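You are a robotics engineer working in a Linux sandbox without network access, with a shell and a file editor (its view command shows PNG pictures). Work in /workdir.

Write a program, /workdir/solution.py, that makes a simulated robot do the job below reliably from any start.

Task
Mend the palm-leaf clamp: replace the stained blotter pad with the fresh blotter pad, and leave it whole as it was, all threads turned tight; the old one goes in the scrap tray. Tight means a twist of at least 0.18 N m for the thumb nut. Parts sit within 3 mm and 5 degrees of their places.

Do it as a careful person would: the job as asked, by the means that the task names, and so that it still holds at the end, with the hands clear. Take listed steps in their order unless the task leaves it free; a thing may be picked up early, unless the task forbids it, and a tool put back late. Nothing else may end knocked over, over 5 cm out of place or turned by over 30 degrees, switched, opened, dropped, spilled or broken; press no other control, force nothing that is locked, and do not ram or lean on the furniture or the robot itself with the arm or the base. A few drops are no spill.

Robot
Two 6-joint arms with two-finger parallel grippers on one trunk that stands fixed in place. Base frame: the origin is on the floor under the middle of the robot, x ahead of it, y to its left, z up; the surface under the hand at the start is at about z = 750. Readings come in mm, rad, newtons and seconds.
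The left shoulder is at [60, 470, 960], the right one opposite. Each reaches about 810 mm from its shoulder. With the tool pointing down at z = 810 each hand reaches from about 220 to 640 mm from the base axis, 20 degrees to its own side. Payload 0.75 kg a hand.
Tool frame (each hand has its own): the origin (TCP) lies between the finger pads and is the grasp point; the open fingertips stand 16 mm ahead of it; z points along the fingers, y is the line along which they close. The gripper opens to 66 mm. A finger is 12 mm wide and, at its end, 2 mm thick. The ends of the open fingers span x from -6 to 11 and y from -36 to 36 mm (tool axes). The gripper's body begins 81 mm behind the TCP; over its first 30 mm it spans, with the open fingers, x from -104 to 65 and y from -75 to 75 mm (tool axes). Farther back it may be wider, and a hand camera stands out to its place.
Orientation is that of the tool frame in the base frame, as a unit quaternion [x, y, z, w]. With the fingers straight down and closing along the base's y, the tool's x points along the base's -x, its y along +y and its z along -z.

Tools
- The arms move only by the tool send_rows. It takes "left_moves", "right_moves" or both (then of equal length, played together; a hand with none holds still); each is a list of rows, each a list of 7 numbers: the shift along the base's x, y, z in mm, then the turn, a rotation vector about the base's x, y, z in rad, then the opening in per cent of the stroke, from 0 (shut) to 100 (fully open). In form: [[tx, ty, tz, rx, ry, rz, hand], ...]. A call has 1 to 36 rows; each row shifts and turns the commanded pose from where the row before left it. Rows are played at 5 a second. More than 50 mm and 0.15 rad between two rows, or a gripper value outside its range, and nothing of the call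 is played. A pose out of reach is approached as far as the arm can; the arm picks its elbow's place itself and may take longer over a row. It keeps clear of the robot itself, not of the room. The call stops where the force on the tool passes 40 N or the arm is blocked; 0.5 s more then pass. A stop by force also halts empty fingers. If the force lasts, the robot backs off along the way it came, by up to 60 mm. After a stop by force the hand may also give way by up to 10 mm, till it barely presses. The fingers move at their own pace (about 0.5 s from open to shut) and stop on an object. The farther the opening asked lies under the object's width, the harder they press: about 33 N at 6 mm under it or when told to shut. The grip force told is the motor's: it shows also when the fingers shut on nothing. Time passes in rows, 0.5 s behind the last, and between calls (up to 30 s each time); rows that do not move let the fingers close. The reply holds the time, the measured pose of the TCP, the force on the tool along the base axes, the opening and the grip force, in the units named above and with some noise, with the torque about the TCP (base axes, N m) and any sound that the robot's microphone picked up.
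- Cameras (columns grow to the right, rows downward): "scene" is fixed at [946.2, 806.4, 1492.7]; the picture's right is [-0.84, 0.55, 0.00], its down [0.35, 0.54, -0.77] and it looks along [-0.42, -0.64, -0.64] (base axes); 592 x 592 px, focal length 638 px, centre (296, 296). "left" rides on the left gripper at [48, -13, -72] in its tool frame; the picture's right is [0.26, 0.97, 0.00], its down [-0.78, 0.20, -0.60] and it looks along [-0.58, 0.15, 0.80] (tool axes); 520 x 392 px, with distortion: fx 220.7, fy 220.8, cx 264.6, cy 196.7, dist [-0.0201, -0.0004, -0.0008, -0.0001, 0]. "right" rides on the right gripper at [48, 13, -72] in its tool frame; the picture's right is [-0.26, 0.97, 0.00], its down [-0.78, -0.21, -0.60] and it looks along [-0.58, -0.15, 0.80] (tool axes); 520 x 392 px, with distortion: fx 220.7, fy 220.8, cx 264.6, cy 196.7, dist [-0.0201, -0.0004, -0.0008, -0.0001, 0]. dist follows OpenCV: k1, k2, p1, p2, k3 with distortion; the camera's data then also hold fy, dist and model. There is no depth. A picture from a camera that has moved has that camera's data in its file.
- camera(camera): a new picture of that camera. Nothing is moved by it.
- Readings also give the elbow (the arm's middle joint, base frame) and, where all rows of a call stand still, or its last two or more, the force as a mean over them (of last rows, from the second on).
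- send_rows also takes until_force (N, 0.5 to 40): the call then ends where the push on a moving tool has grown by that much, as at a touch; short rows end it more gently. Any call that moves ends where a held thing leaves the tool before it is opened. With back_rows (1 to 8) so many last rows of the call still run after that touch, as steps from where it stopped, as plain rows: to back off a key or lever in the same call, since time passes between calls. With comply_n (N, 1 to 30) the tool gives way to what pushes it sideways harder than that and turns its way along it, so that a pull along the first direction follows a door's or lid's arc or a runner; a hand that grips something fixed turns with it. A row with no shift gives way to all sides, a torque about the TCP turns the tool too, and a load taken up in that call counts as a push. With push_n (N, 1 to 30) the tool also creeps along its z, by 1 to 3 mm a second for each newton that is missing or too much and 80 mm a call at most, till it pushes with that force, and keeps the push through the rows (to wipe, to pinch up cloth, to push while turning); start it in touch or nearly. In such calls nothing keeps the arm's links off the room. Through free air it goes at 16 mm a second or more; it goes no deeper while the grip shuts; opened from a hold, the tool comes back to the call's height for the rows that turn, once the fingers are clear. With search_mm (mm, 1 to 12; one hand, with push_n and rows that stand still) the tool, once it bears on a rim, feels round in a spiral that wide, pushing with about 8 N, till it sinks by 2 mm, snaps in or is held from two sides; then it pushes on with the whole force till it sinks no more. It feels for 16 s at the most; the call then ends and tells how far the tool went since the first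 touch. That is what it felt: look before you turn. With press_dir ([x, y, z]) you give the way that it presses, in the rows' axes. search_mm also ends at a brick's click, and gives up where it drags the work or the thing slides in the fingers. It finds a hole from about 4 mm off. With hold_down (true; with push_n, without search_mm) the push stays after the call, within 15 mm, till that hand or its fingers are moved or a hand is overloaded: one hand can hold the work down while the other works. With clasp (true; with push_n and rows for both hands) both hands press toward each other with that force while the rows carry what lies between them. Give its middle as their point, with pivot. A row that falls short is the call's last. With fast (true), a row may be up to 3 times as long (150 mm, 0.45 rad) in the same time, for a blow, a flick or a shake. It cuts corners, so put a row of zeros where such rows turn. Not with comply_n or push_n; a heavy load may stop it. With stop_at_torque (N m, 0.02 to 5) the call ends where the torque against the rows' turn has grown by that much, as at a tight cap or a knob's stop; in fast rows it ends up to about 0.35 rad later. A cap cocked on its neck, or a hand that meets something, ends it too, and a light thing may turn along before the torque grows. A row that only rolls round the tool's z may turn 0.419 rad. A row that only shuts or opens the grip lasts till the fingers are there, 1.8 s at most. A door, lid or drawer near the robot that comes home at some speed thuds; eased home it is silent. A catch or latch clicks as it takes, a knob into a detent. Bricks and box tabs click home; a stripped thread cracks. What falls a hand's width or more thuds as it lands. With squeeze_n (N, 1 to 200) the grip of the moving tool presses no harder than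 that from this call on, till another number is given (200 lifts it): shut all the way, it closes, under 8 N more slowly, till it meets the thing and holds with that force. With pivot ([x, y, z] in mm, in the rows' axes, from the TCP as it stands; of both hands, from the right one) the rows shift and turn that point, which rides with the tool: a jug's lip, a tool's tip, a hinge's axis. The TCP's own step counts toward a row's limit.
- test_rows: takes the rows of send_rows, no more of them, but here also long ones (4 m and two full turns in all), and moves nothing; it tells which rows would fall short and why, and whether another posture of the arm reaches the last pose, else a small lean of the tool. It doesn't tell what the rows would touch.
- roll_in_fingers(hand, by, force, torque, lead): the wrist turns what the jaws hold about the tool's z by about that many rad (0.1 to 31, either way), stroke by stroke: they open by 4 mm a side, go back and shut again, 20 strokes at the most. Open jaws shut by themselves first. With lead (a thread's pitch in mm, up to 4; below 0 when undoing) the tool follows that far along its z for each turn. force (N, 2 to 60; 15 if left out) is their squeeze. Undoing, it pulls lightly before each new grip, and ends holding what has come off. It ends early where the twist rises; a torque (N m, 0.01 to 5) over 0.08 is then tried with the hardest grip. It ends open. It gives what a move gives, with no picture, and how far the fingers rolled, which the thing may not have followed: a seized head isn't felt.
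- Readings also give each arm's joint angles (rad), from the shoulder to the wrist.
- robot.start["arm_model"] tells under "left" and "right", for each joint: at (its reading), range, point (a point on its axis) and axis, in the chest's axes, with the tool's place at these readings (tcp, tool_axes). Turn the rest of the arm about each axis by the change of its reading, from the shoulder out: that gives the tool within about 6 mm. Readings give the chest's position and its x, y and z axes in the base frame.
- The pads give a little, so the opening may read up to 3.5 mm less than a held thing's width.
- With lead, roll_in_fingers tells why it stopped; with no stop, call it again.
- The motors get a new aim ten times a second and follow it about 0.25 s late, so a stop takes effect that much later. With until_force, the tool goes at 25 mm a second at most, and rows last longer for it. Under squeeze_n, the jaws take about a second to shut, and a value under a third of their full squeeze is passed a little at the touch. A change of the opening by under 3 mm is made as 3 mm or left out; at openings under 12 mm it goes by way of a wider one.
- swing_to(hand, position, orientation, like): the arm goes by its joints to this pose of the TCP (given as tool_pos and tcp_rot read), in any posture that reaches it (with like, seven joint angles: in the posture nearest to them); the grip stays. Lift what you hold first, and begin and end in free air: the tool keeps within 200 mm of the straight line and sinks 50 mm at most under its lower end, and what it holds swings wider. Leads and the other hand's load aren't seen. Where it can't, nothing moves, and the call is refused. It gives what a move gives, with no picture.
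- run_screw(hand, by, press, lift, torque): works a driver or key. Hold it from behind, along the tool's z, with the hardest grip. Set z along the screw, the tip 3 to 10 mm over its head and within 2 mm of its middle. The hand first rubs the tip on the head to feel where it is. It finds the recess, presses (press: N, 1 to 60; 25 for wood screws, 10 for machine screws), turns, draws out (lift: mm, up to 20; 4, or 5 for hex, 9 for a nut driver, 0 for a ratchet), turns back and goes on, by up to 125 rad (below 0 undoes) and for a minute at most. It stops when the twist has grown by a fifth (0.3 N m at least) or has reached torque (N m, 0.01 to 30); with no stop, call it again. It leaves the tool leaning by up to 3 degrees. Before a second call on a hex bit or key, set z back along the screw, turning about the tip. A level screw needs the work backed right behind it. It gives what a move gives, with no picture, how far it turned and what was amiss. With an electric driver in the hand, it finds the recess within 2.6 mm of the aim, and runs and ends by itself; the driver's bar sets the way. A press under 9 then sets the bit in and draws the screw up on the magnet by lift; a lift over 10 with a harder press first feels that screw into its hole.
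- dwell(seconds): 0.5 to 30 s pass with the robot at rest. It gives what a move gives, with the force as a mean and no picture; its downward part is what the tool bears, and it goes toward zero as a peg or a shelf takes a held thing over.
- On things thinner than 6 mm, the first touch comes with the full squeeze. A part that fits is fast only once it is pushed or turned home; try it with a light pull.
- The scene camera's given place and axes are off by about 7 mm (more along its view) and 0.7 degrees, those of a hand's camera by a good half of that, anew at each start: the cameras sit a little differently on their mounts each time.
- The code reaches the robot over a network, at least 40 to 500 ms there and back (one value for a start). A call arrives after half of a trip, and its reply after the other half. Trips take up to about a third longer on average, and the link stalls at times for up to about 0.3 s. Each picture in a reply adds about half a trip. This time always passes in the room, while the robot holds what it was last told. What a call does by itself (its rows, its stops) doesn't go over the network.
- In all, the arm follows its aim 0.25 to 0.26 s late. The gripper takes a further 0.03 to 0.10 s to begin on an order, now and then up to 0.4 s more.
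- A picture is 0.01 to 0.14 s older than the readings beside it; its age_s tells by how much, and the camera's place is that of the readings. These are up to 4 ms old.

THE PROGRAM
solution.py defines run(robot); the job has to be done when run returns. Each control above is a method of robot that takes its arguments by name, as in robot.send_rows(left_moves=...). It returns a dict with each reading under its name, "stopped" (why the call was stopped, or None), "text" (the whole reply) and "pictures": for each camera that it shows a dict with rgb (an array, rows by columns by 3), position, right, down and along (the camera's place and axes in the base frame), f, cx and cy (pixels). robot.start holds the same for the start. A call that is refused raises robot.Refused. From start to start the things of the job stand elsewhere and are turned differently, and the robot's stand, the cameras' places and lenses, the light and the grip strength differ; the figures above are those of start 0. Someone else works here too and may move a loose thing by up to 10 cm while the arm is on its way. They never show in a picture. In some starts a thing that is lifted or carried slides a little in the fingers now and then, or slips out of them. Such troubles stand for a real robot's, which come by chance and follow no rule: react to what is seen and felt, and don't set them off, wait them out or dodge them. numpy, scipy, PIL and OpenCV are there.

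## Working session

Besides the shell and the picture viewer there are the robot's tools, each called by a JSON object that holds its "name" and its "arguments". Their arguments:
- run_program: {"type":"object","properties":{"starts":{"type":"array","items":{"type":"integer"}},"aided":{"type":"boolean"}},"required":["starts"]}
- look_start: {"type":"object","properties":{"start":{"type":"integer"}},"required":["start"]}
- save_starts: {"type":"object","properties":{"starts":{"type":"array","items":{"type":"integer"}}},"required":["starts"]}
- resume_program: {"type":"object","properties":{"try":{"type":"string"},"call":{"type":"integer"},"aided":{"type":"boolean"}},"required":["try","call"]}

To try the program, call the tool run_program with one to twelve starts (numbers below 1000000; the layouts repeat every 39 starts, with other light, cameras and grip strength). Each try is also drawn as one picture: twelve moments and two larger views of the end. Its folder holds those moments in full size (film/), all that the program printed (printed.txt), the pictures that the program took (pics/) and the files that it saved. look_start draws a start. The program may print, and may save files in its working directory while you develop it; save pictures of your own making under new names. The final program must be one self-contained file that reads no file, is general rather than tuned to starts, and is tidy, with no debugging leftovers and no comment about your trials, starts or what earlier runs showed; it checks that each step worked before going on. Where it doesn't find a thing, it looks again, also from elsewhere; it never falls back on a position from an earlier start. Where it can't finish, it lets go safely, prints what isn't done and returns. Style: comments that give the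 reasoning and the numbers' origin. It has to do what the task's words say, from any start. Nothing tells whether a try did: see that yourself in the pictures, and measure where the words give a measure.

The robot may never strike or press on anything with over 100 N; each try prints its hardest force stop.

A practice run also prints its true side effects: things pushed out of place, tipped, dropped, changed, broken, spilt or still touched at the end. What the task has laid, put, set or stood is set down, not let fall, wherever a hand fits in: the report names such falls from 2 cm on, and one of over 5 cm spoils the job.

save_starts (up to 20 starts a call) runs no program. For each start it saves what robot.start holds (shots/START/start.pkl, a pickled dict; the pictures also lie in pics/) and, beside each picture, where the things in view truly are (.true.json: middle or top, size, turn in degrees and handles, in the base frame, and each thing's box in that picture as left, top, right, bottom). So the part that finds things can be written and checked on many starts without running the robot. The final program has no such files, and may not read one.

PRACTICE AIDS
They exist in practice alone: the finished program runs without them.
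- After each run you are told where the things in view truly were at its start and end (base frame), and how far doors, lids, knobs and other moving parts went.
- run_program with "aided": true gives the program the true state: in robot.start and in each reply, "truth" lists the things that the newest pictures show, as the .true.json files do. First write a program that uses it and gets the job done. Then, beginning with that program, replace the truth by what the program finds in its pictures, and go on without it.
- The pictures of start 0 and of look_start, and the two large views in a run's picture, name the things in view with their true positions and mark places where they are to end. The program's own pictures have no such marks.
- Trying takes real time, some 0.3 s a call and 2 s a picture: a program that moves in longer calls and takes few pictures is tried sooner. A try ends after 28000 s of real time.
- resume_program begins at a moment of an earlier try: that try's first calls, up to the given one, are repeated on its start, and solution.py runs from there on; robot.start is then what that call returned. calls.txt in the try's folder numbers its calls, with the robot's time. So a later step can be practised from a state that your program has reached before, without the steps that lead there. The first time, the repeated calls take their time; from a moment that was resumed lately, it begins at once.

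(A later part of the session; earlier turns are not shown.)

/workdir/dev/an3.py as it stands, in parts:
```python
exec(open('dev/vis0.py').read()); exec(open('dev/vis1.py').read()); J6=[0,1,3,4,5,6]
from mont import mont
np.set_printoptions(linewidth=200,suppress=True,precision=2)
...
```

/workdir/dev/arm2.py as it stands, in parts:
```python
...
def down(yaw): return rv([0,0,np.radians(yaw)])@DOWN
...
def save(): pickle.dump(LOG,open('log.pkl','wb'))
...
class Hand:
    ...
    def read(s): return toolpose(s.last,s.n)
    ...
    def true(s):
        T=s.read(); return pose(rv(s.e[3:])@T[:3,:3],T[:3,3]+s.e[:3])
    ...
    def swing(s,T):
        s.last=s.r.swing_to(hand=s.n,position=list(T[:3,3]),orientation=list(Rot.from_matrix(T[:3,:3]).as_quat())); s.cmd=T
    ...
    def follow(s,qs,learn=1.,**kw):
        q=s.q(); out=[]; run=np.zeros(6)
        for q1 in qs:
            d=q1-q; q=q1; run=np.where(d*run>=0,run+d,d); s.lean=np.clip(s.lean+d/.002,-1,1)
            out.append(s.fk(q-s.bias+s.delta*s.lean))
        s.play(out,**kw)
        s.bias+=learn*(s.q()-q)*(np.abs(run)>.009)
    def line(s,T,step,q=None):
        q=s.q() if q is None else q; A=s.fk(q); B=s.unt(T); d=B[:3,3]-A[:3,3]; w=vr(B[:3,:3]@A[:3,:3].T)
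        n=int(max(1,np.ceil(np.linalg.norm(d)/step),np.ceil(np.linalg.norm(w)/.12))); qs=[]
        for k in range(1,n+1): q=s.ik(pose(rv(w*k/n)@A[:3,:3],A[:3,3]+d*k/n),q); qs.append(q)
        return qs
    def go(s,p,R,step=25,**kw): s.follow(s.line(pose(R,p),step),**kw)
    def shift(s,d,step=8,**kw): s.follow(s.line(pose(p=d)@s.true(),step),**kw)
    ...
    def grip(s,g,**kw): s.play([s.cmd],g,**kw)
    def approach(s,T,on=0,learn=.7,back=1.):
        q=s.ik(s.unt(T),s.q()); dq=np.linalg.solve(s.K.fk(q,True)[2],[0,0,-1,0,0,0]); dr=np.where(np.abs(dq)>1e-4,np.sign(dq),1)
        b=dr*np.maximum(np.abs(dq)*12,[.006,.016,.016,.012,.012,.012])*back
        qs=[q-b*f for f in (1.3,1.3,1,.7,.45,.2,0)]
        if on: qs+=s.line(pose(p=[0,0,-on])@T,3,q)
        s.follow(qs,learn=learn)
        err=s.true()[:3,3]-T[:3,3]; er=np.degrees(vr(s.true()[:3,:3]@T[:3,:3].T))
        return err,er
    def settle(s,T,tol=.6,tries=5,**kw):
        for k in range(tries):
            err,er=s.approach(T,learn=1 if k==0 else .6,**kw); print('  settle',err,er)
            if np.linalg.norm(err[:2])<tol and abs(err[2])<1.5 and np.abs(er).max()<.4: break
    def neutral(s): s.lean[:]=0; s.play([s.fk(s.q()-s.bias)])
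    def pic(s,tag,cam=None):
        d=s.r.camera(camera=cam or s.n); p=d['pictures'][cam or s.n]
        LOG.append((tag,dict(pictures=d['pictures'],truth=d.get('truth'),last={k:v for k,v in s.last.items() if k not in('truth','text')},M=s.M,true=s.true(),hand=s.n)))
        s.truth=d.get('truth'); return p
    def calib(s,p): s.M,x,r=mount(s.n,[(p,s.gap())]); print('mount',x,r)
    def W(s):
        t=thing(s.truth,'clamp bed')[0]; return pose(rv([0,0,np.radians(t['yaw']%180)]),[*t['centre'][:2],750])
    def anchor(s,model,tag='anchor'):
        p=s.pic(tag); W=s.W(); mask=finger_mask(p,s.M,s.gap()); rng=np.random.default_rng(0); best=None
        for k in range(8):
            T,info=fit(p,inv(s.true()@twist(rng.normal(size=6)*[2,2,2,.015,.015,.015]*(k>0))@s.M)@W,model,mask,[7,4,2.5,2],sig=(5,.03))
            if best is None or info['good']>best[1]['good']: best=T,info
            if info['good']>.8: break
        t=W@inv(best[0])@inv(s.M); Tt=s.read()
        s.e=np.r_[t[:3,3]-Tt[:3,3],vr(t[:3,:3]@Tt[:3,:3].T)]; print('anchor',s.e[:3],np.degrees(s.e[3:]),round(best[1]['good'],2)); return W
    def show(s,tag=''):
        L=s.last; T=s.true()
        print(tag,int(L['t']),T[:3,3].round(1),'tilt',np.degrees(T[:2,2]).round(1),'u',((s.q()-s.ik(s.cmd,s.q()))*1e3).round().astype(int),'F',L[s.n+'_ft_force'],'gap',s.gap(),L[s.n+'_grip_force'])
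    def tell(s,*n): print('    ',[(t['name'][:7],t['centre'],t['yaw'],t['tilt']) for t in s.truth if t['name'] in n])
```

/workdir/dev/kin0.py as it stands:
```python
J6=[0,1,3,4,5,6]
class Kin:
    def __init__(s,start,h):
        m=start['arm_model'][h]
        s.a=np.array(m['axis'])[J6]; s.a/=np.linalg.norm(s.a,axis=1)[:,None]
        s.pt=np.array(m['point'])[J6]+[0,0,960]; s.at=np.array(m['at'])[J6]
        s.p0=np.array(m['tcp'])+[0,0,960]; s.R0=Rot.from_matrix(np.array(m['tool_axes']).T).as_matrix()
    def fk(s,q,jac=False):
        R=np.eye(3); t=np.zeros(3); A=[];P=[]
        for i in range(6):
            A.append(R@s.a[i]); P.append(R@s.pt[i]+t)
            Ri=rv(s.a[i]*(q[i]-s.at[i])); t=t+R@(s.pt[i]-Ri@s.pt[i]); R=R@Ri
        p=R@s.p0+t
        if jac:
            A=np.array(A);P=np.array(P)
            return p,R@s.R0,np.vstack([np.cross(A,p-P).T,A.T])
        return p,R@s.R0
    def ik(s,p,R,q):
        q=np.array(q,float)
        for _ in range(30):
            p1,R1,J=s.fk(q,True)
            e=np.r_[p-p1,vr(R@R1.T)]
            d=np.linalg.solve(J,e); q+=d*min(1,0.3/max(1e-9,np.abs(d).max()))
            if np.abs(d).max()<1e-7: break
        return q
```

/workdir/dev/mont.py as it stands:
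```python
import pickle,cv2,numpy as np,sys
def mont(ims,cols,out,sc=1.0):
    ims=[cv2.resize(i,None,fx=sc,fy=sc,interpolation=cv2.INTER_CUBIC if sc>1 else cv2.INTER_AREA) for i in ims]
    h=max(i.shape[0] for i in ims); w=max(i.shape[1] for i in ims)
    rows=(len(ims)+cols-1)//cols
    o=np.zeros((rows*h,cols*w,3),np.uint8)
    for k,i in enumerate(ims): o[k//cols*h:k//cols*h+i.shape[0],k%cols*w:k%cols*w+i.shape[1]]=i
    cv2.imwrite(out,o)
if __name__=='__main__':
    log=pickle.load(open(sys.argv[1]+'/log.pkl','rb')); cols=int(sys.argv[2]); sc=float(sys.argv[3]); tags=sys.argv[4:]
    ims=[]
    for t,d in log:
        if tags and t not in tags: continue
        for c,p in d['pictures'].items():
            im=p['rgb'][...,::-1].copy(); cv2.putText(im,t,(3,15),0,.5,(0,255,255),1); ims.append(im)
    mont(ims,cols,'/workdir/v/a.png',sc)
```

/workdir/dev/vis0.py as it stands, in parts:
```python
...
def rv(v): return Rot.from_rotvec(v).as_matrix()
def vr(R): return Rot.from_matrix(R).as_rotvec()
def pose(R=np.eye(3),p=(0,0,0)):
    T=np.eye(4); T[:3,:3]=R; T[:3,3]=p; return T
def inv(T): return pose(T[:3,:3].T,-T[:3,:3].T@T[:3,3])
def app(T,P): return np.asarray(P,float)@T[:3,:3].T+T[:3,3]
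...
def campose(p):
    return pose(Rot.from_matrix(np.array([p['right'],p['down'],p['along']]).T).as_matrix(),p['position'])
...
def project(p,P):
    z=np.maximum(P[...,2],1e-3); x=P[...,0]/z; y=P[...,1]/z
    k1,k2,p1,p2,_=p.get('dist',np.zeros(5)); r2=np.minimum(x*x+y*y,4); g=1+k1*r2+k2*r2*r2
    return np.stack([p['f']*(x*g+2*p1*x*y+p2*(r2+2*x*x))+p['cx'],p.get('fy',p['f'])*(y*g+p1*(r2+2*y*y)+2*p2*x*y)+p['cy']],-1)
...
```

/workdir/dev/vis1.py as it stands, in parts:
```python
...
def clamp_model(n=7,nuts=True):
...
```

View /workdir/v/a.png

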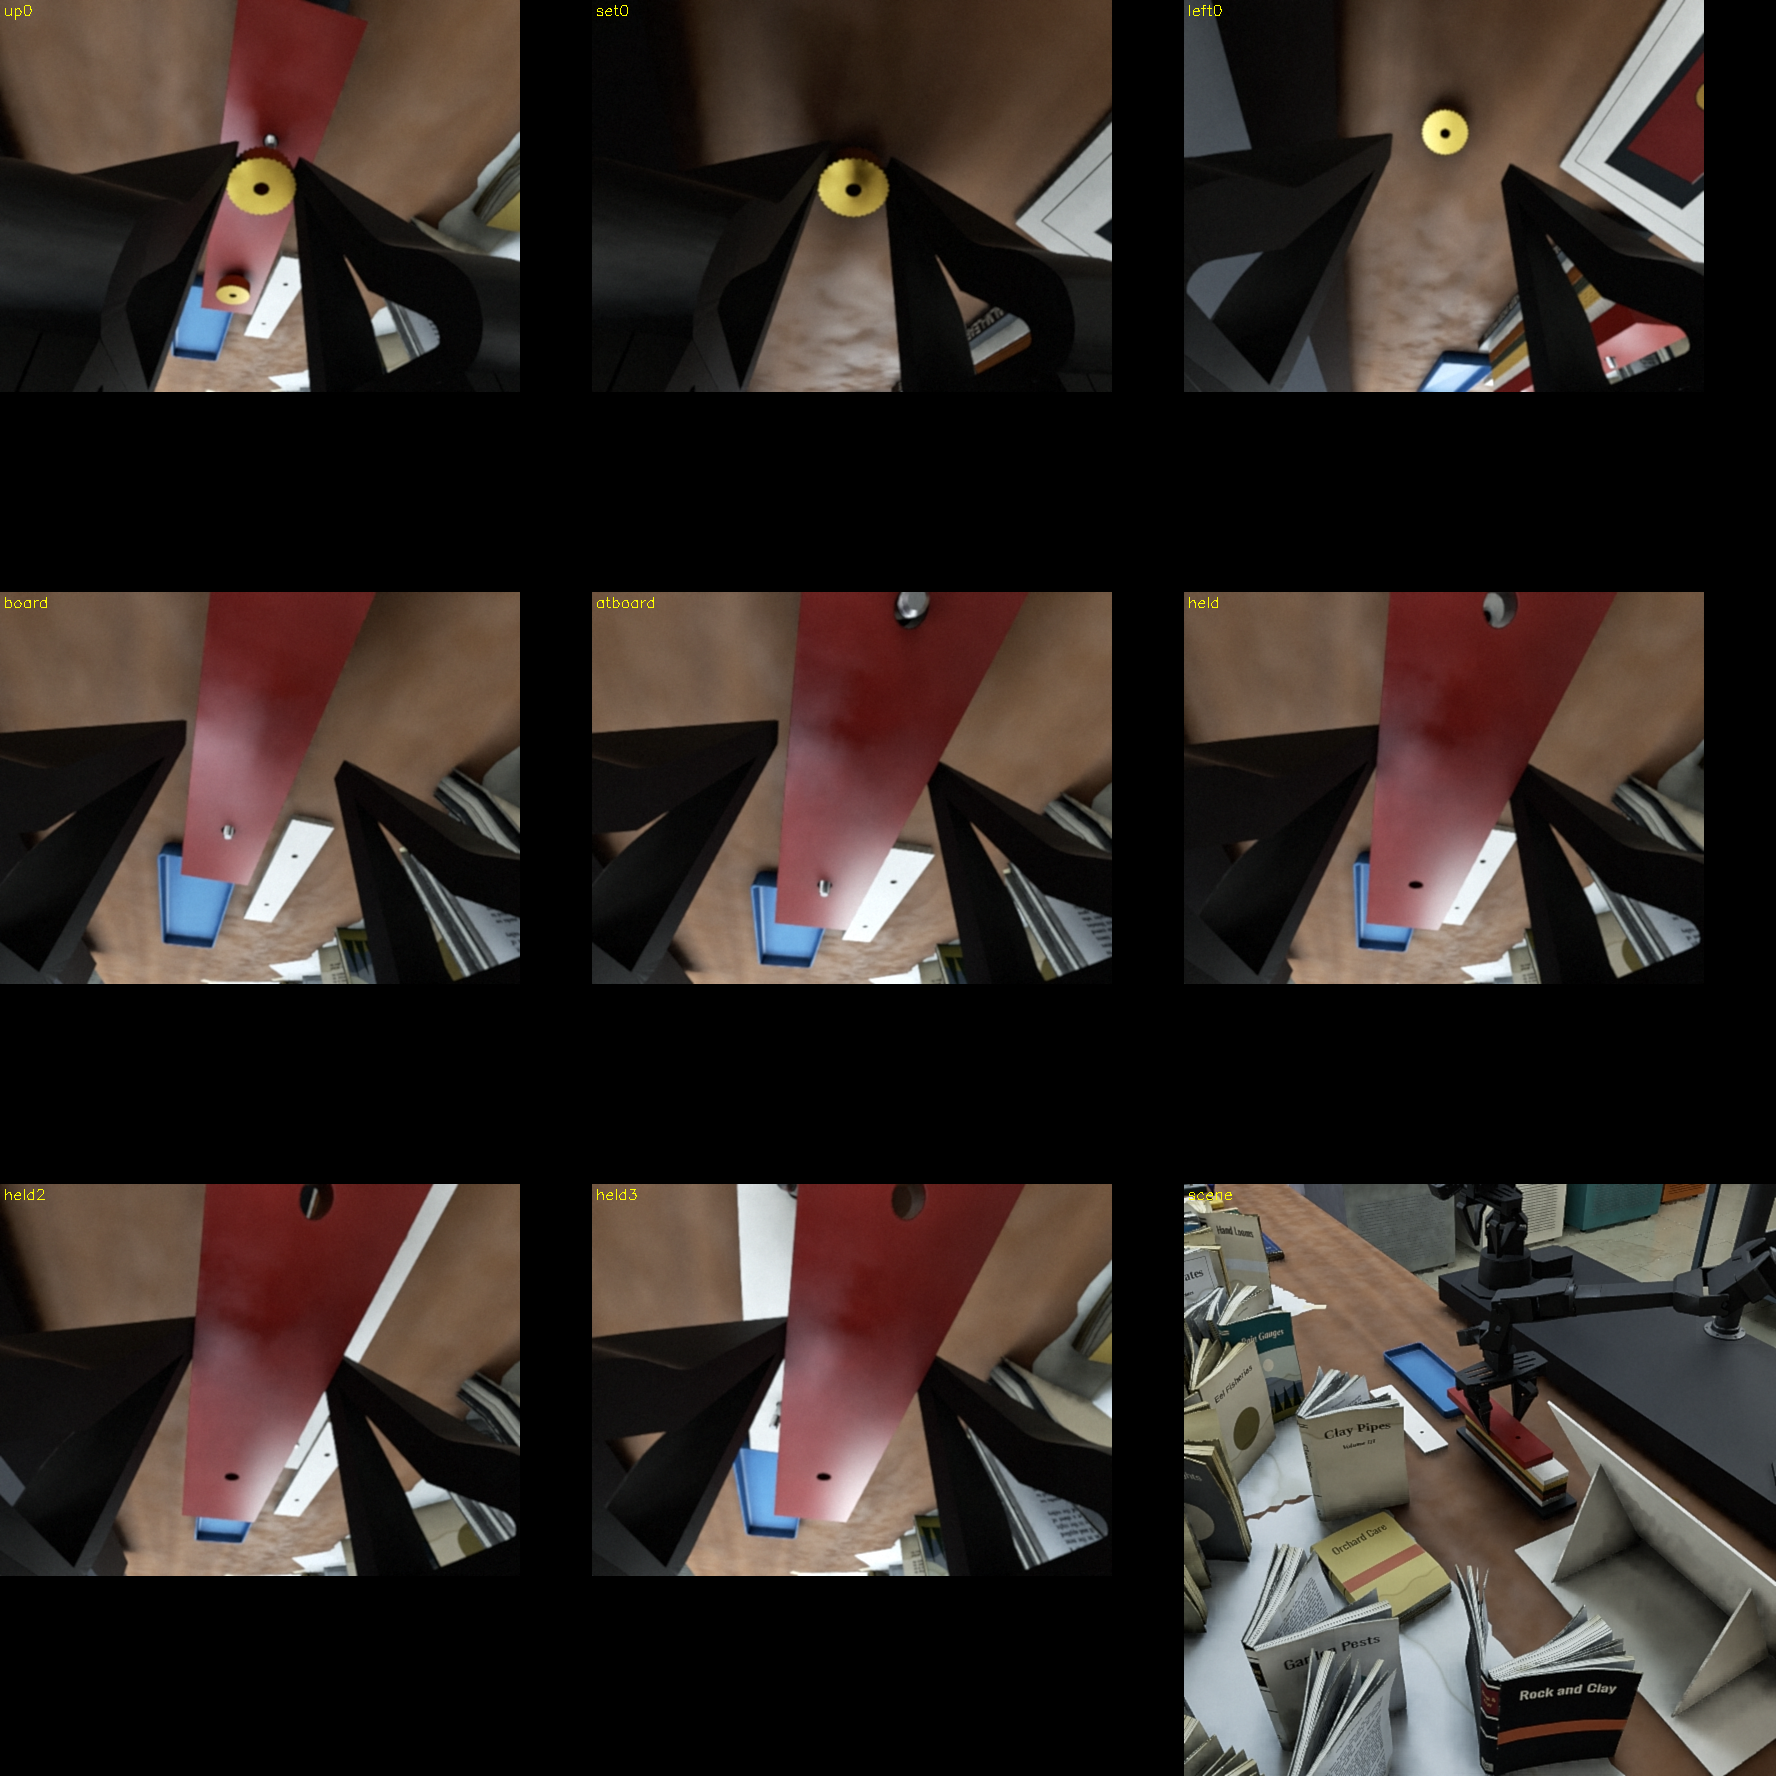

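```bash
cd /workdir; cat > dev/z1.py <<'E'
exec(open('dev/vis0.py').read()); exec(open('dev/vis1.py').read())
from mont import mont
log=dict(pickle.load(open('runs/013_start0/log.pkl','rb')))
def rectify(d,z,c,half=20,s=12):
    p=d['pictures']['left']; T=inv(d['true']@d['M'])
    g=np.arange(-half,half,1/s); X,Y=np.meshgrid(g,-g)
    uv=project(p,app(T,np.stack([X+c[0],Y+c[1],0*X+z],-1)))
    im=cv2.remap(p['rgb'][...,::-1],uv[...,0].astype('f4'),uv[...,1].astype('f4'),cv2.INTER_CUBIC)
    im=(255*(im/255.)**.6).astype('u1')
    for k in range(0,2*half,5): cv2.line(im,(k*s,0),(k*s,10),(0,255,0))
    return im
ims=[rectify(log['atboard'],837,(404,132)),rectify(log['held'],872,(403,133)),rectify(log['up0'],837,(408,131)),rectify(log['held3'],821,(404,2)),rectify(log['left0'],766,(239,252)),rectify(log['held3'],872,(442,3))]
mont(ims,3,'v/a.png')
E
cd dev; sed -i "s#from mont import mont#import sys; sys.path.insert(0,'dev'); from mont import mont#" z1.py; cd ..; python dev/z1.py
```

```text
(no output)
```

View /workdir/v/a.png

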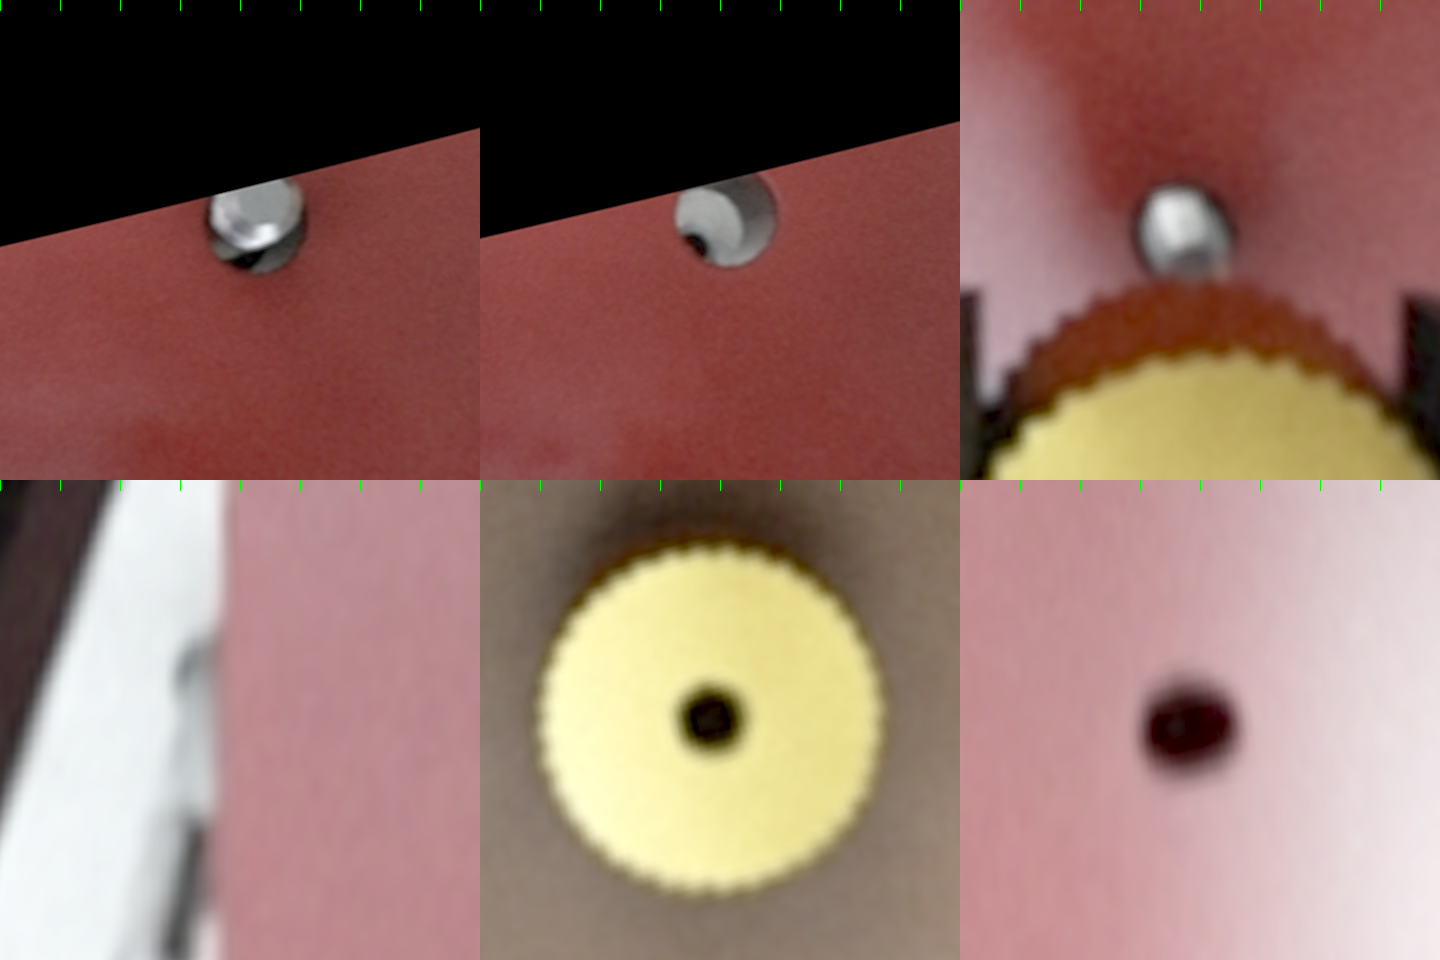

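```bash
cd /workdir
tail -22 runs/013_start0/calls.txt | cut -c1-100
cat > dev/e7.py <<'E'
def run(robot):
    try: main(robot)
    finally: save()
def main(robot):
    L=Hand(robot,'left',pickle.load(open('/workdir/shots/0/start.pkl','rb'))); bare=clamp_model(nuts=False); bed=np.array([404,67,750.])
    L.swing(pose(down(-90),bed+[-60,60,170])); L.go(bed+[0,30,170],down(-90)); L.calib(L.pic('cal')); L.e=np.array([1.5,2,.4,.015,.01,-.015]); L.anchor(bare)
    L.go(bed+[0,20,120],down(-90)); W=L.anchor(bare,'board'); R=W[:3,:3]@down(-180)
    L.settle(pose(R,app(W,[20,0,74+16.5])),back=.8,tries=4); L.neutral(); L.grip(70); L.show('board gripped'); T0=L.true()
    up=lambda z,T:pose(p=[0,0,z])@T
    L.follow(L.line(up(35,T0),5)); L.show('lift')
    L.settle(up(26,T0),tries=4,tol=.4)
    for d in [(0,0,0),(1,0,0),(-1,0,0),(2,0,0),(-2,0,0),(3,0,0),(-3,0,0),(0,0,0),(0,1,0),(0,-1,0),(0,2,0),(0,-2,0),(0,3,0),(0,-3,0),(0,0,1),(0,0,-1),(0,0,2),(0,0,-2),(0,0,0)]:
        T=pose(rv([0,0,np.radians(d[2])])@T0[:3,:3],T0[:3,3]+[d[0],d[1],0])
        e0,_=L.approach(up(26,T),learn=.6)
        L.approach(up(26,T),on=14,learn=0); e=L.true()[:3,3]-T0[:3,3]
        print(d,'dry',e0,'end',e,np.degrees(vr(L.true()[:3,:3]@T0[:3,:3].T)),'F',L.last['left_ft_force'],'IN' if e[2]<17 else 'out')
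        if d[0]==3 or d==(0,0,0): L.pic(str(d)); L.tell('clamp bed','clamp board')
        L.shift([0,0,34-e[2]],5,learn=0)
E
cat dev/vis0.py dev/vis1.py dev/kin0.py dev/arm2.py dev/e7.py > solution.py
```

```text
159 266.8 s send_rows
160 267.2 s camera
161 268.7 s send_rows
162 270.4 s send_rows
163 270.8 s camera
164 272.5 s send_rows
165 275.8 s send_rows
166 276.9 s send_rows
167 277.3 s camera
168 279.8 s send_rows
169 282.2 s send_rows
170 284.5 s send_rows
171 285.7 s send_rows
172 286.1 s camera
173 288.2 s send_rows
174 290.8 s send_rows
175 291.2 s camera
176 293.5 s send_rows
177 293.9 s camera
178 297.3 s send_rows
179 297.8 s camera
180 298.4 s camera
```

{"name": "resume_program", "arguments": {"try": "013_start0", "call": 164, "aided": true}}

```text
start 0: the program ran to its end; ended at 439 s after 75 calls; force stops 0; side effects: pl board is still touched; picture: runs/014_start0/film.png
truly, at the start (base frame, mm): blotter pad middle [410.0, 65.0, 770.0], turned -90.0 degrees; dark leaf bundle middle [410.0, 65.0, 781.0], turned -90.0 degrees; fresh blotter pad middle [494.0, -174.0, 755.0], turned -91.0 degrees; pale leaf bundle middle [410.0, 65.0, 804.0], turned -90.0 degrees; blotter pad middle [410.0, 65.0, 816.0], turned -90.0 degrees; clamp board middle [410.0, 65.0, 829.0], turned -90.0 degrees; thumb nut middle [410.0, 130.0, 845.0], turned -90.0 degrees; thumb nut middle [410.0, 0.0, 845.0], turned -90.0 degrees; stained blotter pad middle [410.0, 65.0, 793.0], turned -90.0 degrees; scrap top [380.0, -275.0, 754.0], turned -90.0 degrees; clamp bed middle [410.0, 65.0, 797.0], turned -90.0 degrees; leaflet middle [428.0, 453.0, 883.0], turned -91.0 degrees; scrap tray middle [380.0, -275.0, 761.0], turned -90.0 degrees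; fanned book middle [680.0, -12.0, 853.0], turned -71.0 degrees; toppled book middle [718.0, 175.0, 765.0], turned -174.0 degrees
truly, at the end (base frame, mm): blotter pad middle [404.0, 67.0, 770.0], turned -91.0 degrees; dark leaf bundle middle [404.0, 67.0, 781.0], turned -91.0 degrees; fresh blotter pad middle [494.0, -174.0, 755.0], turned -91.0 degrees; pale leaf bundle middle [404.0, 67.0, 804.0], turned -91.0 degrees; blotter pad middle [404.0, 67.0, 816.0], turned -91.0 degrees; clamp board middle [403.0, 68.0, 862.0], turned -90.0 degrees; thumb nut middle [238.0, 299.0, 758.0], turned -34.0 degrees; stained blotter pad middle [404.0, 67.0, 793.0], turned -91.0 degrees; scrap top [380.0, -275.0, 754.0], turned -90.0 degrees; clamp bed middle [404.0, 67.0, 797.0], turned -91.0 degrees; fanned book middle [680.0, -12.0, 853.0], turned -71.0 degrees; scrap tray middle [380.0, -275.0, 761.0], turned -90.0 degrees; toppled book middle [718.0, 175.0, 765.0], turned -174.0 degrees; leaflet middle [428.0, 453.0, 883.0], turned -91.0 degrees
ped 287 [404.5  86.9 840.7] tilt [-0.3  0.2] u [ 1 19  7  1  3  0] F [-4.6, 4.9, 0.7] gap 53.5 32.8
lift 289 [403.8  88.1 871.9] tilt [-1.   0.8] u [-1 41 12  2  2 -2] F [1.2, -1.7, -6.7] gap 53.5 32.9
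  settle [ 1.4 -0.5  1.9] [-0.17 -0.48 -0.  ]
  settle [-0.1  1.  -1.2] [ 0.08  0.08 -0.  ]
  settle [0.  0.3 0.5] [-0.16  0.   -0.16]
(0, 0, 0) dry [-0.4 -0.4  0.2] end [ 0.1  0.2 14.1] [-0.08  0.08  0.  ] F [0.4, -0.7, 1.7] IN
     [('clamp b', [404.0, 66.0, 843.0], -91.0, 0), ('clamp b', [404.0, 67.0, 797.0], -91.0, 0)]
(1, 0, 0) dry [0.2 0.7 0.3] end [ 1.4 -0.4 21.3] [-0.4  -0.08  0.17] F [-0.9, 0.7, 17.3] out
(-1, 0, 0) dry [-0.1  0.9  1.1] end [-0.4  0.9 12.4] [ 0.08  0.08 -0.  ] F [0.1, -1.7, 2.1] IN
(2, 0, 0) dry [ 1.3 -0.1 -0.7] end [ 3.4 -0.8 21.9] [-0.57 -0.4   0.16] F [1.6, 0.2, 16.5] out
(-2, 0, 0) dry [ 0.5  1.3 -0.4] end [-1.5  0.3 12.6] [-0.24 -0.08  0.16] F [0.4, 1.1, 3.9] IN
(3, 0, 0) dry [1.  0.6 0.1] end [ 4.3 -1.2 21.7] [-0.57 -0.4   0.49] F [-0.6, 0.3, 15.9] out
     [('clamp b', [408.0, 65.0, 851.0], -91.0, 0), ('clamp b', [404.0, 67.0, 797.0], -91.0, 0)]
(-3, 0, 0) dry [1.2 0.5 1.7] end [-2.3 -0.6 21.7] [-0.64 -0.16  0.49] F [-0.8, 1.6, 16.7] out
(0, 0, 0) dry [ 0.2  0.5 -0.8] end [ 0.1 -0.1 12.5] [ 0.16 -0.    0.16] F [0.4, -0.6, 3.6] IN
     [('clamp b', [404.0, 66.0, 841.0], -91.0, 1), ('clamp b', [404.0, 67.0, 797.0], -91.0, 0)]
(0, 1, 0) dry [ 0.1  1.1 -0.7] end [ 0.8  1.1 12.4] [0.   0.16 0.16] F [1.4, -0.9, 2.2] IN
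(0, -1, 0) dry [ 0.6  0.4 -1.2] end [ 1.8 -0.6 21.4] [-0.58 -0.39 -0.16] F [-0.4, 0.7, 17.7] out
(0, 2, 0) dry [0.8 1.1 0.2] end [-0.2  2.1 12.6] [-0.08  0.08  0.16] F [1.4, -0.9, 1.7] IN
(0, -2, 0) dry [2.  1.5 0.4] end [ 2.1 -1.3 21.7] [-0.4  -0.4   0.49] F [2.0, -0.3, 16.1] out
(0, 3, 0) dry [1.8 2.1 0.8] end [ 3.1  3.8 21.7] [-0.74 -0.72  0.41] F [-0.2, -0.4, 17.0] out
(0, -3, 0) dry [ 1.3  2.8 -0.9] end [ 1.6 -4.6 21.5] [-0.65 -0.48  0.16] F [0.4, 0.2, 15.8] out
(0, 0, 1) dry [0.9 0.1 1. ] end [-0.7  0.5 11.6] [-0.39 -0.09  1.14] F [0.8, -0.5, 2.0] IN
(0, 0, -1) dry [-0.8  0.4 -0.1] end [ 0.9 -0.5 20.7] [-0.66  0.02 -0.64] F [-0.8, 1.9, 17.4] out
(0, 0, 2) dry [ 1.   0.2 -0.3] end [ 0.9  0.1 15.7] [-0.3  -0.18  1.95] F [-0.3, 1.8, 6.9] IN
(0, 0, -2) dry [0. 1. 0.] end [ 1.5 -0.4 17.5] [-0.59 -0.21 -1.78] F [1.3, -0.7, 10.4] out
(0, 0, 0) dry [2.4 1.3 2.6] end [ 1.5  1.  14.8] [-0.32 -0.    0.65] F [1.9, -1.7, 9.1] IN
     [('clamp b', [405.0, 67.0, 847.0], -90.0, 4), ('clamp b', [404.0, 67.0, 797.0], -91.0, 0)]
```

```bash
cd /workdir
python - <<'E'
import pickle,numpy as np,json,glob
for s in range(39):
    T={}
    for f in glob.glob(f'shots/{s}/pics/*.true.json'):
        d=json.load(open(f)); d=d if isinstance(d,list) else d.get('things',d)
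        for t in d: T[t['name']]=t
    st=pickle.load(open(f'shots/{s}/start.pkl','rb'))
    g=lambda n:(np.array(T[n]['centre'][:2]).astype(int).tolist(),T[n]['yaw']) if n in T else None
    f=g('fresh blotter pad'); t=g('scrap tray')
    D=lambda p:(int(np.hypot(p[0][0]-60,p[0][1]+470)),int(np.hypot(p[0][0]-60,p[0][1]-470))) if p else None
    print(s,g('clamp bed')[0],'fresh',f,D(f),'tray',t,D(t)and D(t)[0],'leaf',g('leaflet'),st['chest position'],[ (n[:6],g(n)[0]) for n in T if n not in('clamp bed','fresh blotter pad','scrap tray','leaflet','blotter pad','thumb nut','clamp board','scrap','stained blotter pad','dark leaf bundle','pale leaf bundle')])
E
```

```text
0 [410, 65] fresh ([494, -174], -91.0) (525, 776) tray ([380, -275], -90.0) 374 leaf ([428, 453], -91.0) [-0.1, -0.1, 959.9] [('fanned', [680, -12]), ('topple', [718, 175])]
1 [460, 115] fresh ([580, -292], 85.0) (549, 922) tray ([430, -225], -90.0) 443 leaf ([468, 501], -96.0) [-0.0, 0.2, 960.2] [('fanned', [730, 38])]
2 [510, 115] fresh ([583, -257], -87.0) (564, 895) tray ([480, -225], -90.0) 486 leaf ([521, 508], -95.0) [0.1, 0.0, 959.8] []
3 [460, 115] fresh ([546, -194], -90.0) (558, 822) tray ([430, -225], -90.0) 443 leaf None [-0.1, -0.0, 960.0] []
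4 [410, 115] fresh ([512, -165], -85.0) (545, 779) tray ([380, -225], -90.0) 403 leaf ([411, 511], -86.0) [0.1, -0.1, 960.0] [('fanned', [680, 38]), ('topple', [718, 225])]
5 [410, 65] fresh ([530, -248], 91.0) (519, 858) tray ([380, -275], -90.0) 374 leaf ([405, 469], -89.0) [0.1, 0.0, 960.1] [('fanned', [710, -352])]
6 [410, 65] fresh ([533, -253], 94.0) (520, 863) tray ([380, -275], -90.0) 374 leaf ([437, 473], -90.0) [0.0, -0.1, 960.0] [('fanned', [710, -352]), ('topple', [718, 176])]
7 [410, 65] fresh ([534, -279], -95.0) (511, 886) tray ([380, -275], -90.0) 374 leaf ([442, 463], -95.0) [-0.0, -0.1, 960.2] [('fanned', [680, -12])]
8 [410, 65] fresh ([520, -218], 95.0) (524, 827) tray ([380, -275], -90.0) 374 leaf ([426, 461], -84.0) [-0.1, 0.0, 959.9] [('fanned', [680, -12])]
9 [510, 115] fresh ([604, -166], -93.0) (623, 836) tray ([480, -225], -90.0) 486 leaf ([541, 491], -90.0) [0.1, 0.1, 959.9] []
10 [410, 115] fresh ([508, -231], -78.0) (507, 831) tray ([380, -225], -90.0) 403 leaf ([408, 509], -99.0) [-0.2, 0.1, 960.1] [('fanned', [680, 38])]
11 [510, 165] fresh ([614, -194], -84.0) (618, 864) tray ([480, -175], -90.0) 513 leaf ([523, 545], -92.0) [-0.0, -0.1, 960.0] []
12 [410, 15] fresh ([525, -303], -93.0) (494, 902) tray ([380, -325], -90.0) 351 leaf ([428, 412], -94.0) [0.1, -0.1, 960.2] [('fanned', [680, -62])]
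13 [410, 65] fresh ([486, -309], 97.0) (455, 887) tray ([380, -275], -90.0) 374 leaf ([436, 460], -85.0) [0.3, -0.1, 960.0] [('fanned', [680, -12])]
14 [460, 65] fresh ([547, -206], -93.0) (553, 833) tray ([430, -275], -90.0) 418 leaf None [-0.0, -0.0, 960.0] []
15 [410, 65] fresh ([503, -228], -78.0) (504, 826) tray ([380, -275], -90.0) 374 leaf None [-0.0, 0.1, 960.0] []
16 [410, 15] fresh ([527, -382], -93.0) (475, 971) tray ([394, -337], 89.0) 359 leaf ([426, 403], -94.0) [-0.0, 0.0, 960.1] [('fanned', [680, -62]), ('topple', [718, 125])]
17 [410, 15] fresh ([535, -329], -90.0) (495, 929) tray ([380, -325], -90.0) 351 leaf ([442, 389], -88.0) [0.0, 0.1, 960.0] [('fanned', [820, -270])]
18 [460, 115] fresh ([555, -329], 73.0) (514, 939) tray ([430, -225], -90.0) 443 leaf ([461, 500], -84.0) [-0.1, -0.0, 960.2] []
19 [510, 115] fresh ([604, -120], 98.0) (646, 802) tray ([480, -225], -90.0) 486 leaf ([544, 512], -89.0) [0.0, 0.2, 960.1] []
20 [410, 115] fresh ([527, -240], -87.0) (520, 849) tray ([380, -225], -90.0) 403 leaf None [0.1, -0.0, 959.9] [('fanned', [710, -302])]
21 [410, 65] fresh ([506, -276], -95.0) (486, 869) tray ([380, -275], -90.0) 374 leaf ([418, 447], -88.0) [-0.0, -0.0, 960.1] [('fanned', [680, -12]), ('topple', [718, 175])]
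22 [410, -35] fresh ([544, -368], -90.0) (494, 967) tray ([380, -375], -90.0) 333 leaf ([425, 357], -85.0) [-0.0, -0.1, 960.0] [('fanned', [768, -514])]
23 [460, 115] fresh ([579, -257], -93.0) (561, 893) tray ([430, -225], -90.0) 443 leaf None [-0.2, 0.0, 960.1] [('fanned', [730, 38])]
24 [460, 115] fresh ([552, -230], -91.0) (547, 855) tray ([430, -225], -90.0) 443 leaf None [0.2, 0.0, 960.1] [('fanned', [730, 38])]
25 [410, 115] fresh ([528, -145], 84.0) (569, 772) tray ([380, -225], -90.0) 403 leaf ([410, 490], -88.0) [0.1, -0.0, 960.1] [('fanned', [680, 38])]
26 [460, 115] fresh ([560, -329], 94.0) (519, 942) tray ([429, -192], -91.0) 462 leaf ([460, 505], -83.0) [0.0, 0.1, 960.0] [('fanned', [760, -302])]
27 [410, 15] fresh ([535, -145], 87.0) (575, 777) tray ([380, -325], -90.0) 351 leaf ([442, 415], -88.0) [-0.0, 0.1, 960.0] [('fanned', [710, -402]), ('topple', [718, 125])]
28 [410, 115] fresh ([498, -272], -103.0) (480, 861) tray ([380, -225], -90.0) 403 leaf ([403, 507], -91.0) [0.1, -0.1, 959.9] [('fanned', [680, 38])]
29 [460, 165] fresh ([560, -289], 99.0) (531, 908) tray ([430, -175], -90.0) 473 leaf ([462, 562], -83.0) [-0.0, -0.0, 960.0] [('fanned', [730, 88])]
30 [410, 165] fresh ([514, -31], -82.0) (631, 676) tray ([380, -175], -90.0) 435 leaf ([426, 552], -83.0) [-0.1, 0.2, 960.1] [('fanned', [680, 88]), ('topple', [718, 275])]
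31 [460, 115] fresh ([555, -171], -89.0) (578, 809) tray ([430, -225], -90.0) 443 leaf None [0.0, -0.0, 960.1] [('fanned', [730, 38])]
32 [410, 165] fresh ([528, -183], -88.0) (548, 803) tray ([380, -175], -90.0) 435 leaf ([418, 553], -81.0) [-0.1, 0.2, 960.1] [('fanned', [710, -252]), ('topple', [718, 275])]
33 [410, 65] fresh ([525, -197], 90.0) (539, 813) tray ([380, -275], -90.0) 374 leaf ([417, 446], -91.0) [0.1, -0.1, 960.0] [('fanned', [680, -12])]
34 [410, 15] fresh ([498, -285], -82.0) (475, 872) tray ([380, -325], -90.0) 351 leaf ([442, 394], -91.0) [0.1, -0.0, 959.9] [('fanned', [680, -62]), ('topple', [718, 125])]
35 [460, 115] fresh ([572, -256], -83.0) (554, 888) tray ([430, -225], -90.0) 443 leaf None [0.1, -0.2, 959.8] [('fanned', [730, 38])]
36 [410, 65] fresh ([531, -302], -85.0) (500, 904) tray ([380, -275], -90.0) 374 leaf ([445, 448], -93.0) [-0.1, -0.0, 959.9] [('fanned', [680, -12])]
37 [510, 115] fresh ([638, -149], -89.0) (661, 846) tray ([480, -225], -90.0) 486 leaf ([531, 513], -94.0) [-0.2, -0.1, 960.0] []
38 [460, 65] fresh ([567, -186], 78.0) (581, 829) tray ([430, -275], -90.0) 418 leaf None [0.1, 0.2, 960.1] []
```

```bash
cd /workdir; python - <<'E'
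import pickle,sys; sys.path.insert(0,'dev')
from mont import mont
ims=[pickle.load(open(f'shots/{s}/start.pkl','rb'))['pictures']['right']['rgb'][...,::-1] for s in range(0,39,2)]
mont(ims,5,'v/a.png',.6)
E
```

```text
(no output)
```

View /workdir/v/a.png

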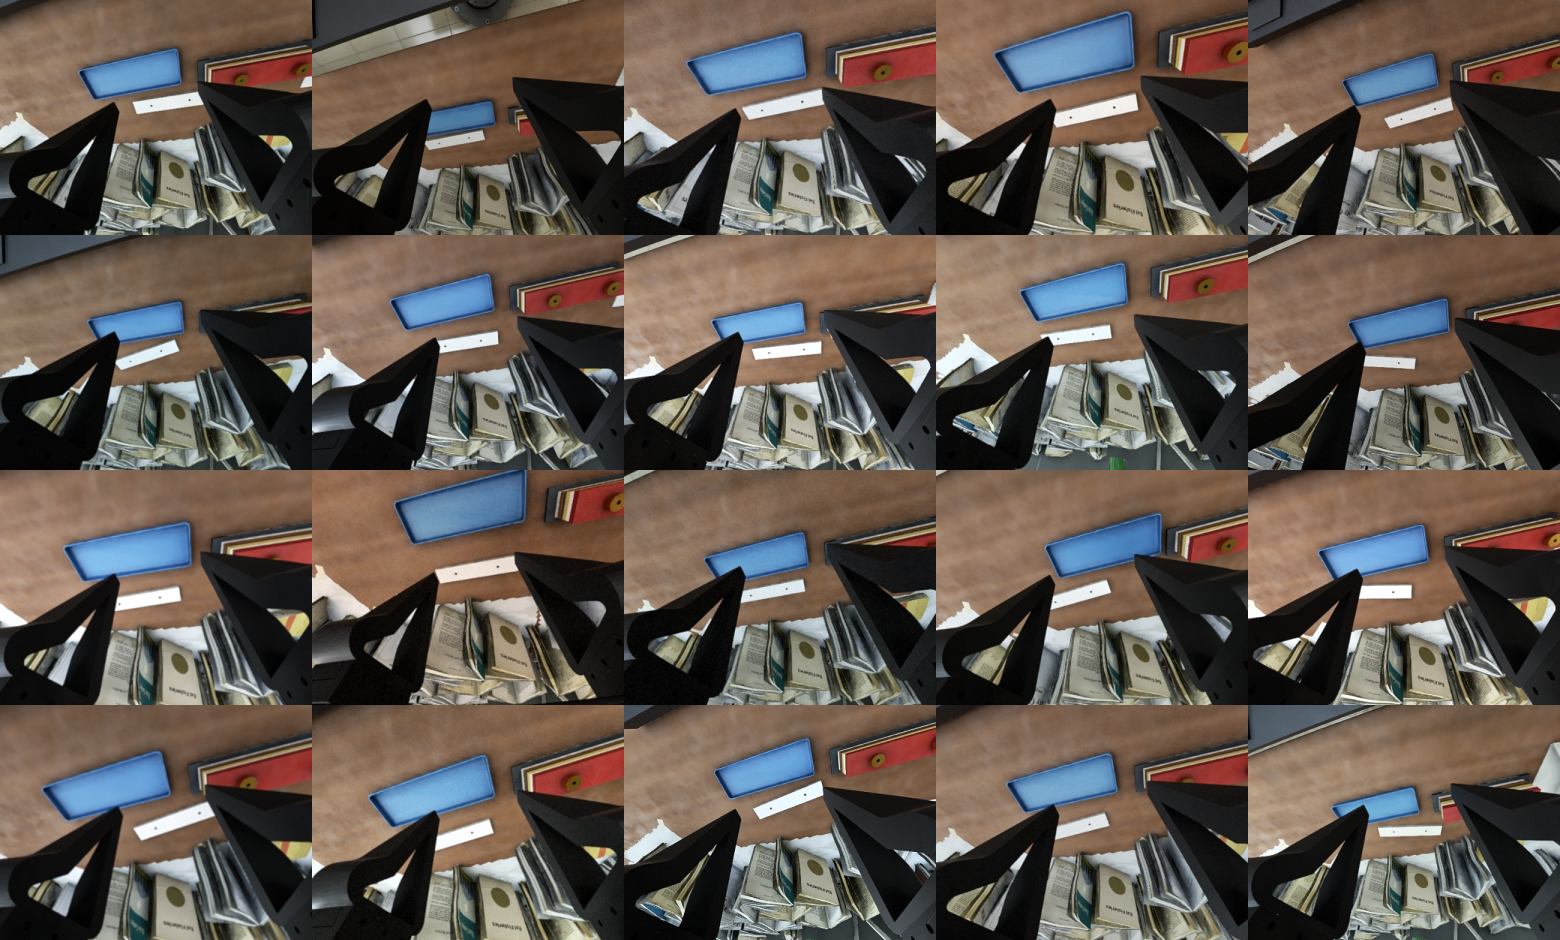

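```bash
cd /workdir
cat > dev/an6.py <<'E'
exec(open('dev/vis0.py').read())
import json,collections
np.set_printoptions(linewidth=200,suppress=True,precision=2)
S=collections.defaultdict(list)
for s in range(39):
    st=pickle.load(open(f'shots/{s}/start.pkl','rb'))
    for h in ('left','right'):
        p=st['pictures'][h]; d=json.load(open(f'shots/{s}/pics/000_{h}.true.json')); d=d if isinstance(d,list) else d.get('things',d)
        l=np.log(cv2.GaussianBlur(p['rgb'],(0,0),1).astype('f4')+10); F=np.dstack([l[...,0]-l[...,1],l[...,2]-l[...,1],l.mean(2)])
        def at(P):
            uv=project(p,app(inv(campose(p)),P)); 
            if not(5<uv[0]<514 and 5<uv[1]<386): return None
            f=F[int(uv[1]),int(uv[0])]; return f if f[2]>3.9 else None
        for t in d:
            c=np.array(t['centre'],float)
            for n,offs in {'clamp board':[(0,0,8),(0,100,8),(0,-100,8)],'fresh blotter pad':[(0,0,5)],'scrap tray':[(0,0,-7),(-130,0,-11)]}.items():
                if t['name']==n:
                    for k,o in enumerate(offs):
                        f=at(c+o)
                        if f is not None: S[n if n!='scrap tray' or k==0 else 'table'].append(f)
for n,v in S.items(): print(n,len(v)); print(np.percentile(v,[2,10,50,90,98],axis=0).T)
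E
python dev/an6.py; python - <<'E'
import pickle
d=pickle.load(open('/workdir/shots/0/start.pkl','rb')); p=d['pictures']['left']; print({k:v for k,v in p.items() if k!='rgb'})
E
```

```text
{'position': array([ 326.7,  170.2, 1064.2]), 'right': array([-0.2508,  0.9679,  0.0126]), 'down': array([0.7829, 0.1951, 0.5908]), 'along': array([ 0.5694,  0.158 , -0.8068]), 'f': 220.7, 'cx': 264.6, 'cy': 196.7, 'fy': 220.8, 'dist': array([-0.0201, -0.0004, -0.0008, -0.0001,  0.    ]), 'model': 'radial', 'age_s': 0.099}Traceback (most recent call last):
  File "/workdir/dev/an6.py", line 15, in <module>
    c=np.array(t['centre'],float)
               ~^^^^^^^^^^
KeyError: 'centre'
```

```bash
cd /workdir; sed -i "s/c=np.array(t\['centre'\],float)/c=np.array(t.get('centre',[0,0,0]),float)/" dev/an6.py; python dev/an6.py; python -c "
import json;d=json.load(open('/workdir/shots/0/pics/000_right.true.json'));print(d)"
```

```text
clamp board 126
[[ 0.03  0.57  0.87  0.97  1.02]
 [-0.44 -0.14 -0.06  0.    0.04]
 [ 3.95  4.21  4.44  4.69  4.88]]
fresh blotter pad 41
[[-0.06 -0.05 -0.01  0.19  0.23]
 [-0.22 -0.15  0.    0.02  0.04]
 [ 4.52  4.79  5.47  5.55  5.58]]
scrap tray 50
[[-0.48 -0.44 -0.38 -0.32 -0.28]
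 [ 0.16  0.2   0.23  0.3   0.33]
 [ 4.8   4.97  5.1   5.21  5.25]]
table 37
[[ 0.16  0.17  0.21  0.25  0.26]
 [-0.24 -0.23 -0.18 -0.15 -0.13]
 [ 4.57  4.62  4.77  4.94  4.98]]
{'time_s': 0.0, 'things': [{'name': 'blotter pad', 'centre': [410.0, 65.0, 770.0], 'size': [250.0, 50.0, 10.0], 'yaw': -90.0, 'tilt': 0, 'foot_top_z': [765.0, 775.0], 'box': [341, 72, 514, 137]}, {'name': 'dark leaf bundle', 'centre': [410.0, 65.0, 781.0], 'size': [250.0, 50.0, 13.0], 'yaw': -90.0, 'tilt': 0, 'foot_top_z': [775.0, 788.0], 'box': [343, 74, 522, 137]}, {'name': 'fresh blotter pad', 'centre': [494.0, -174.0, 755.0], 'size': [250.0, 50.0, 10.0], 'yaw': -91.0, 'tilt': 0, 'foot_top_z': [750.0, 760.0], 'box': [221, 151, 339, 190]}, {'name': 'pale leaf bundle', 'centre': [410.0, 65.0, 804.0], 'size': [250.0, 50.0, 13.0], 'yaw': -90.0, 'tilt': 0, 'foot_top_z': [798.0, 811.0], 'box': [347, 77, 535, 138]}, {'name': 'blotter pad', 'centre': [410.0, 65.0, 816.0], 'size': [250.0, 50.0, 10.0], 'yaw': -90.0, 'tilt': 0, 'foot_top_z': [811.0, 821.0], 'box': [349, 78, 537, 138]}, {'name': 'clamp board', 'centre': [410.0, 65.0, 829.0], 'size': [250.0, 54.0, 16.0], 'yaw': -90.0, 'tilt': 0, 'foot_top_z': [821.0, 837.0], 'box': [351, 79, 537, 145]}, {'name': 'thumb nut', 'centre': [410.0, 130.0, 845.0], 'size': [28.0, 28.0, 16.0], 'yaw': -90.0, 'tilt': 0, 'foot_top_z': [837.0, 853.0], 'box': [488, 104, 518, 128]}, {'name': 'thumb nut', 'centre': [410.0, 0.0, 845.0], 'size': [28.0, 28.0, 16.0], 'yaw': -90.0, 'tilt': 0, 'foot_top_z': [837.0, 853.0], 'box': [389, 122, 414, 143]}, {'name': 'stained blotter pad', 'centre': [410.0, 65.0, 793.0], 'size': [250.0, 50.0, 10.0], 'yaw': -90.0, 'tilt': 0, 'foot_top_z': [788.0, 798.0], 'box': [345, 76, 526, 138]}, {'name': 'scrap', 'top': [380.0, -275.0, 754.0], 'size':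 [284.0, 94.0], 'yaw': -90.0}, {'name': 'clamp bed', 'centre': [410.0, 65.0, 797.0], 'size': [290.0, 70.0, 93.0], 'yaw': -90.0, 'tilt': 0, 'foot_top_z': [750.0, 843.0], 'box': [328, 61, 525, 137]}, {'name': 'leaflet', 'centre': [428.0, 453.0, 883.0], 'size': [420.0, 193.0, 265.0], 'yaw': -91.0, 'tilt': 0, 'foot_top_z': [750.0, 1015.0], 'box': [498, 69, 537, 147]}, {'name': 'scrap tray', 'centre': [380.0, -275.0, 761.0], 'size': [290.0, 100.0, 22.0], 'yaw': -90.0, 'tilt': 0, 'foot_top_z': [750.0, 772.0], 'box': [131, 80, 302, 166]}, {'name': 'fanned book', 'centre': [680.0, -12.0, 853.0], 'size': [192.0, 142.0, 206.0], 'yaw': -71.0, 'tilt': 0, 'foot_top_z': [750.0, 956.0], 'box': [321, 204, 411, 323]}, {'name': 'toppled book', 'centre': [718.0, 175.0, 765.0], 'size': [135.0, 195.0, 30.0], 'yaw': -174.0, 'tilt': 0, 'foot_top_z': [750.0, 780.0], 'box': [431, 225, 484, 246]}]}
```

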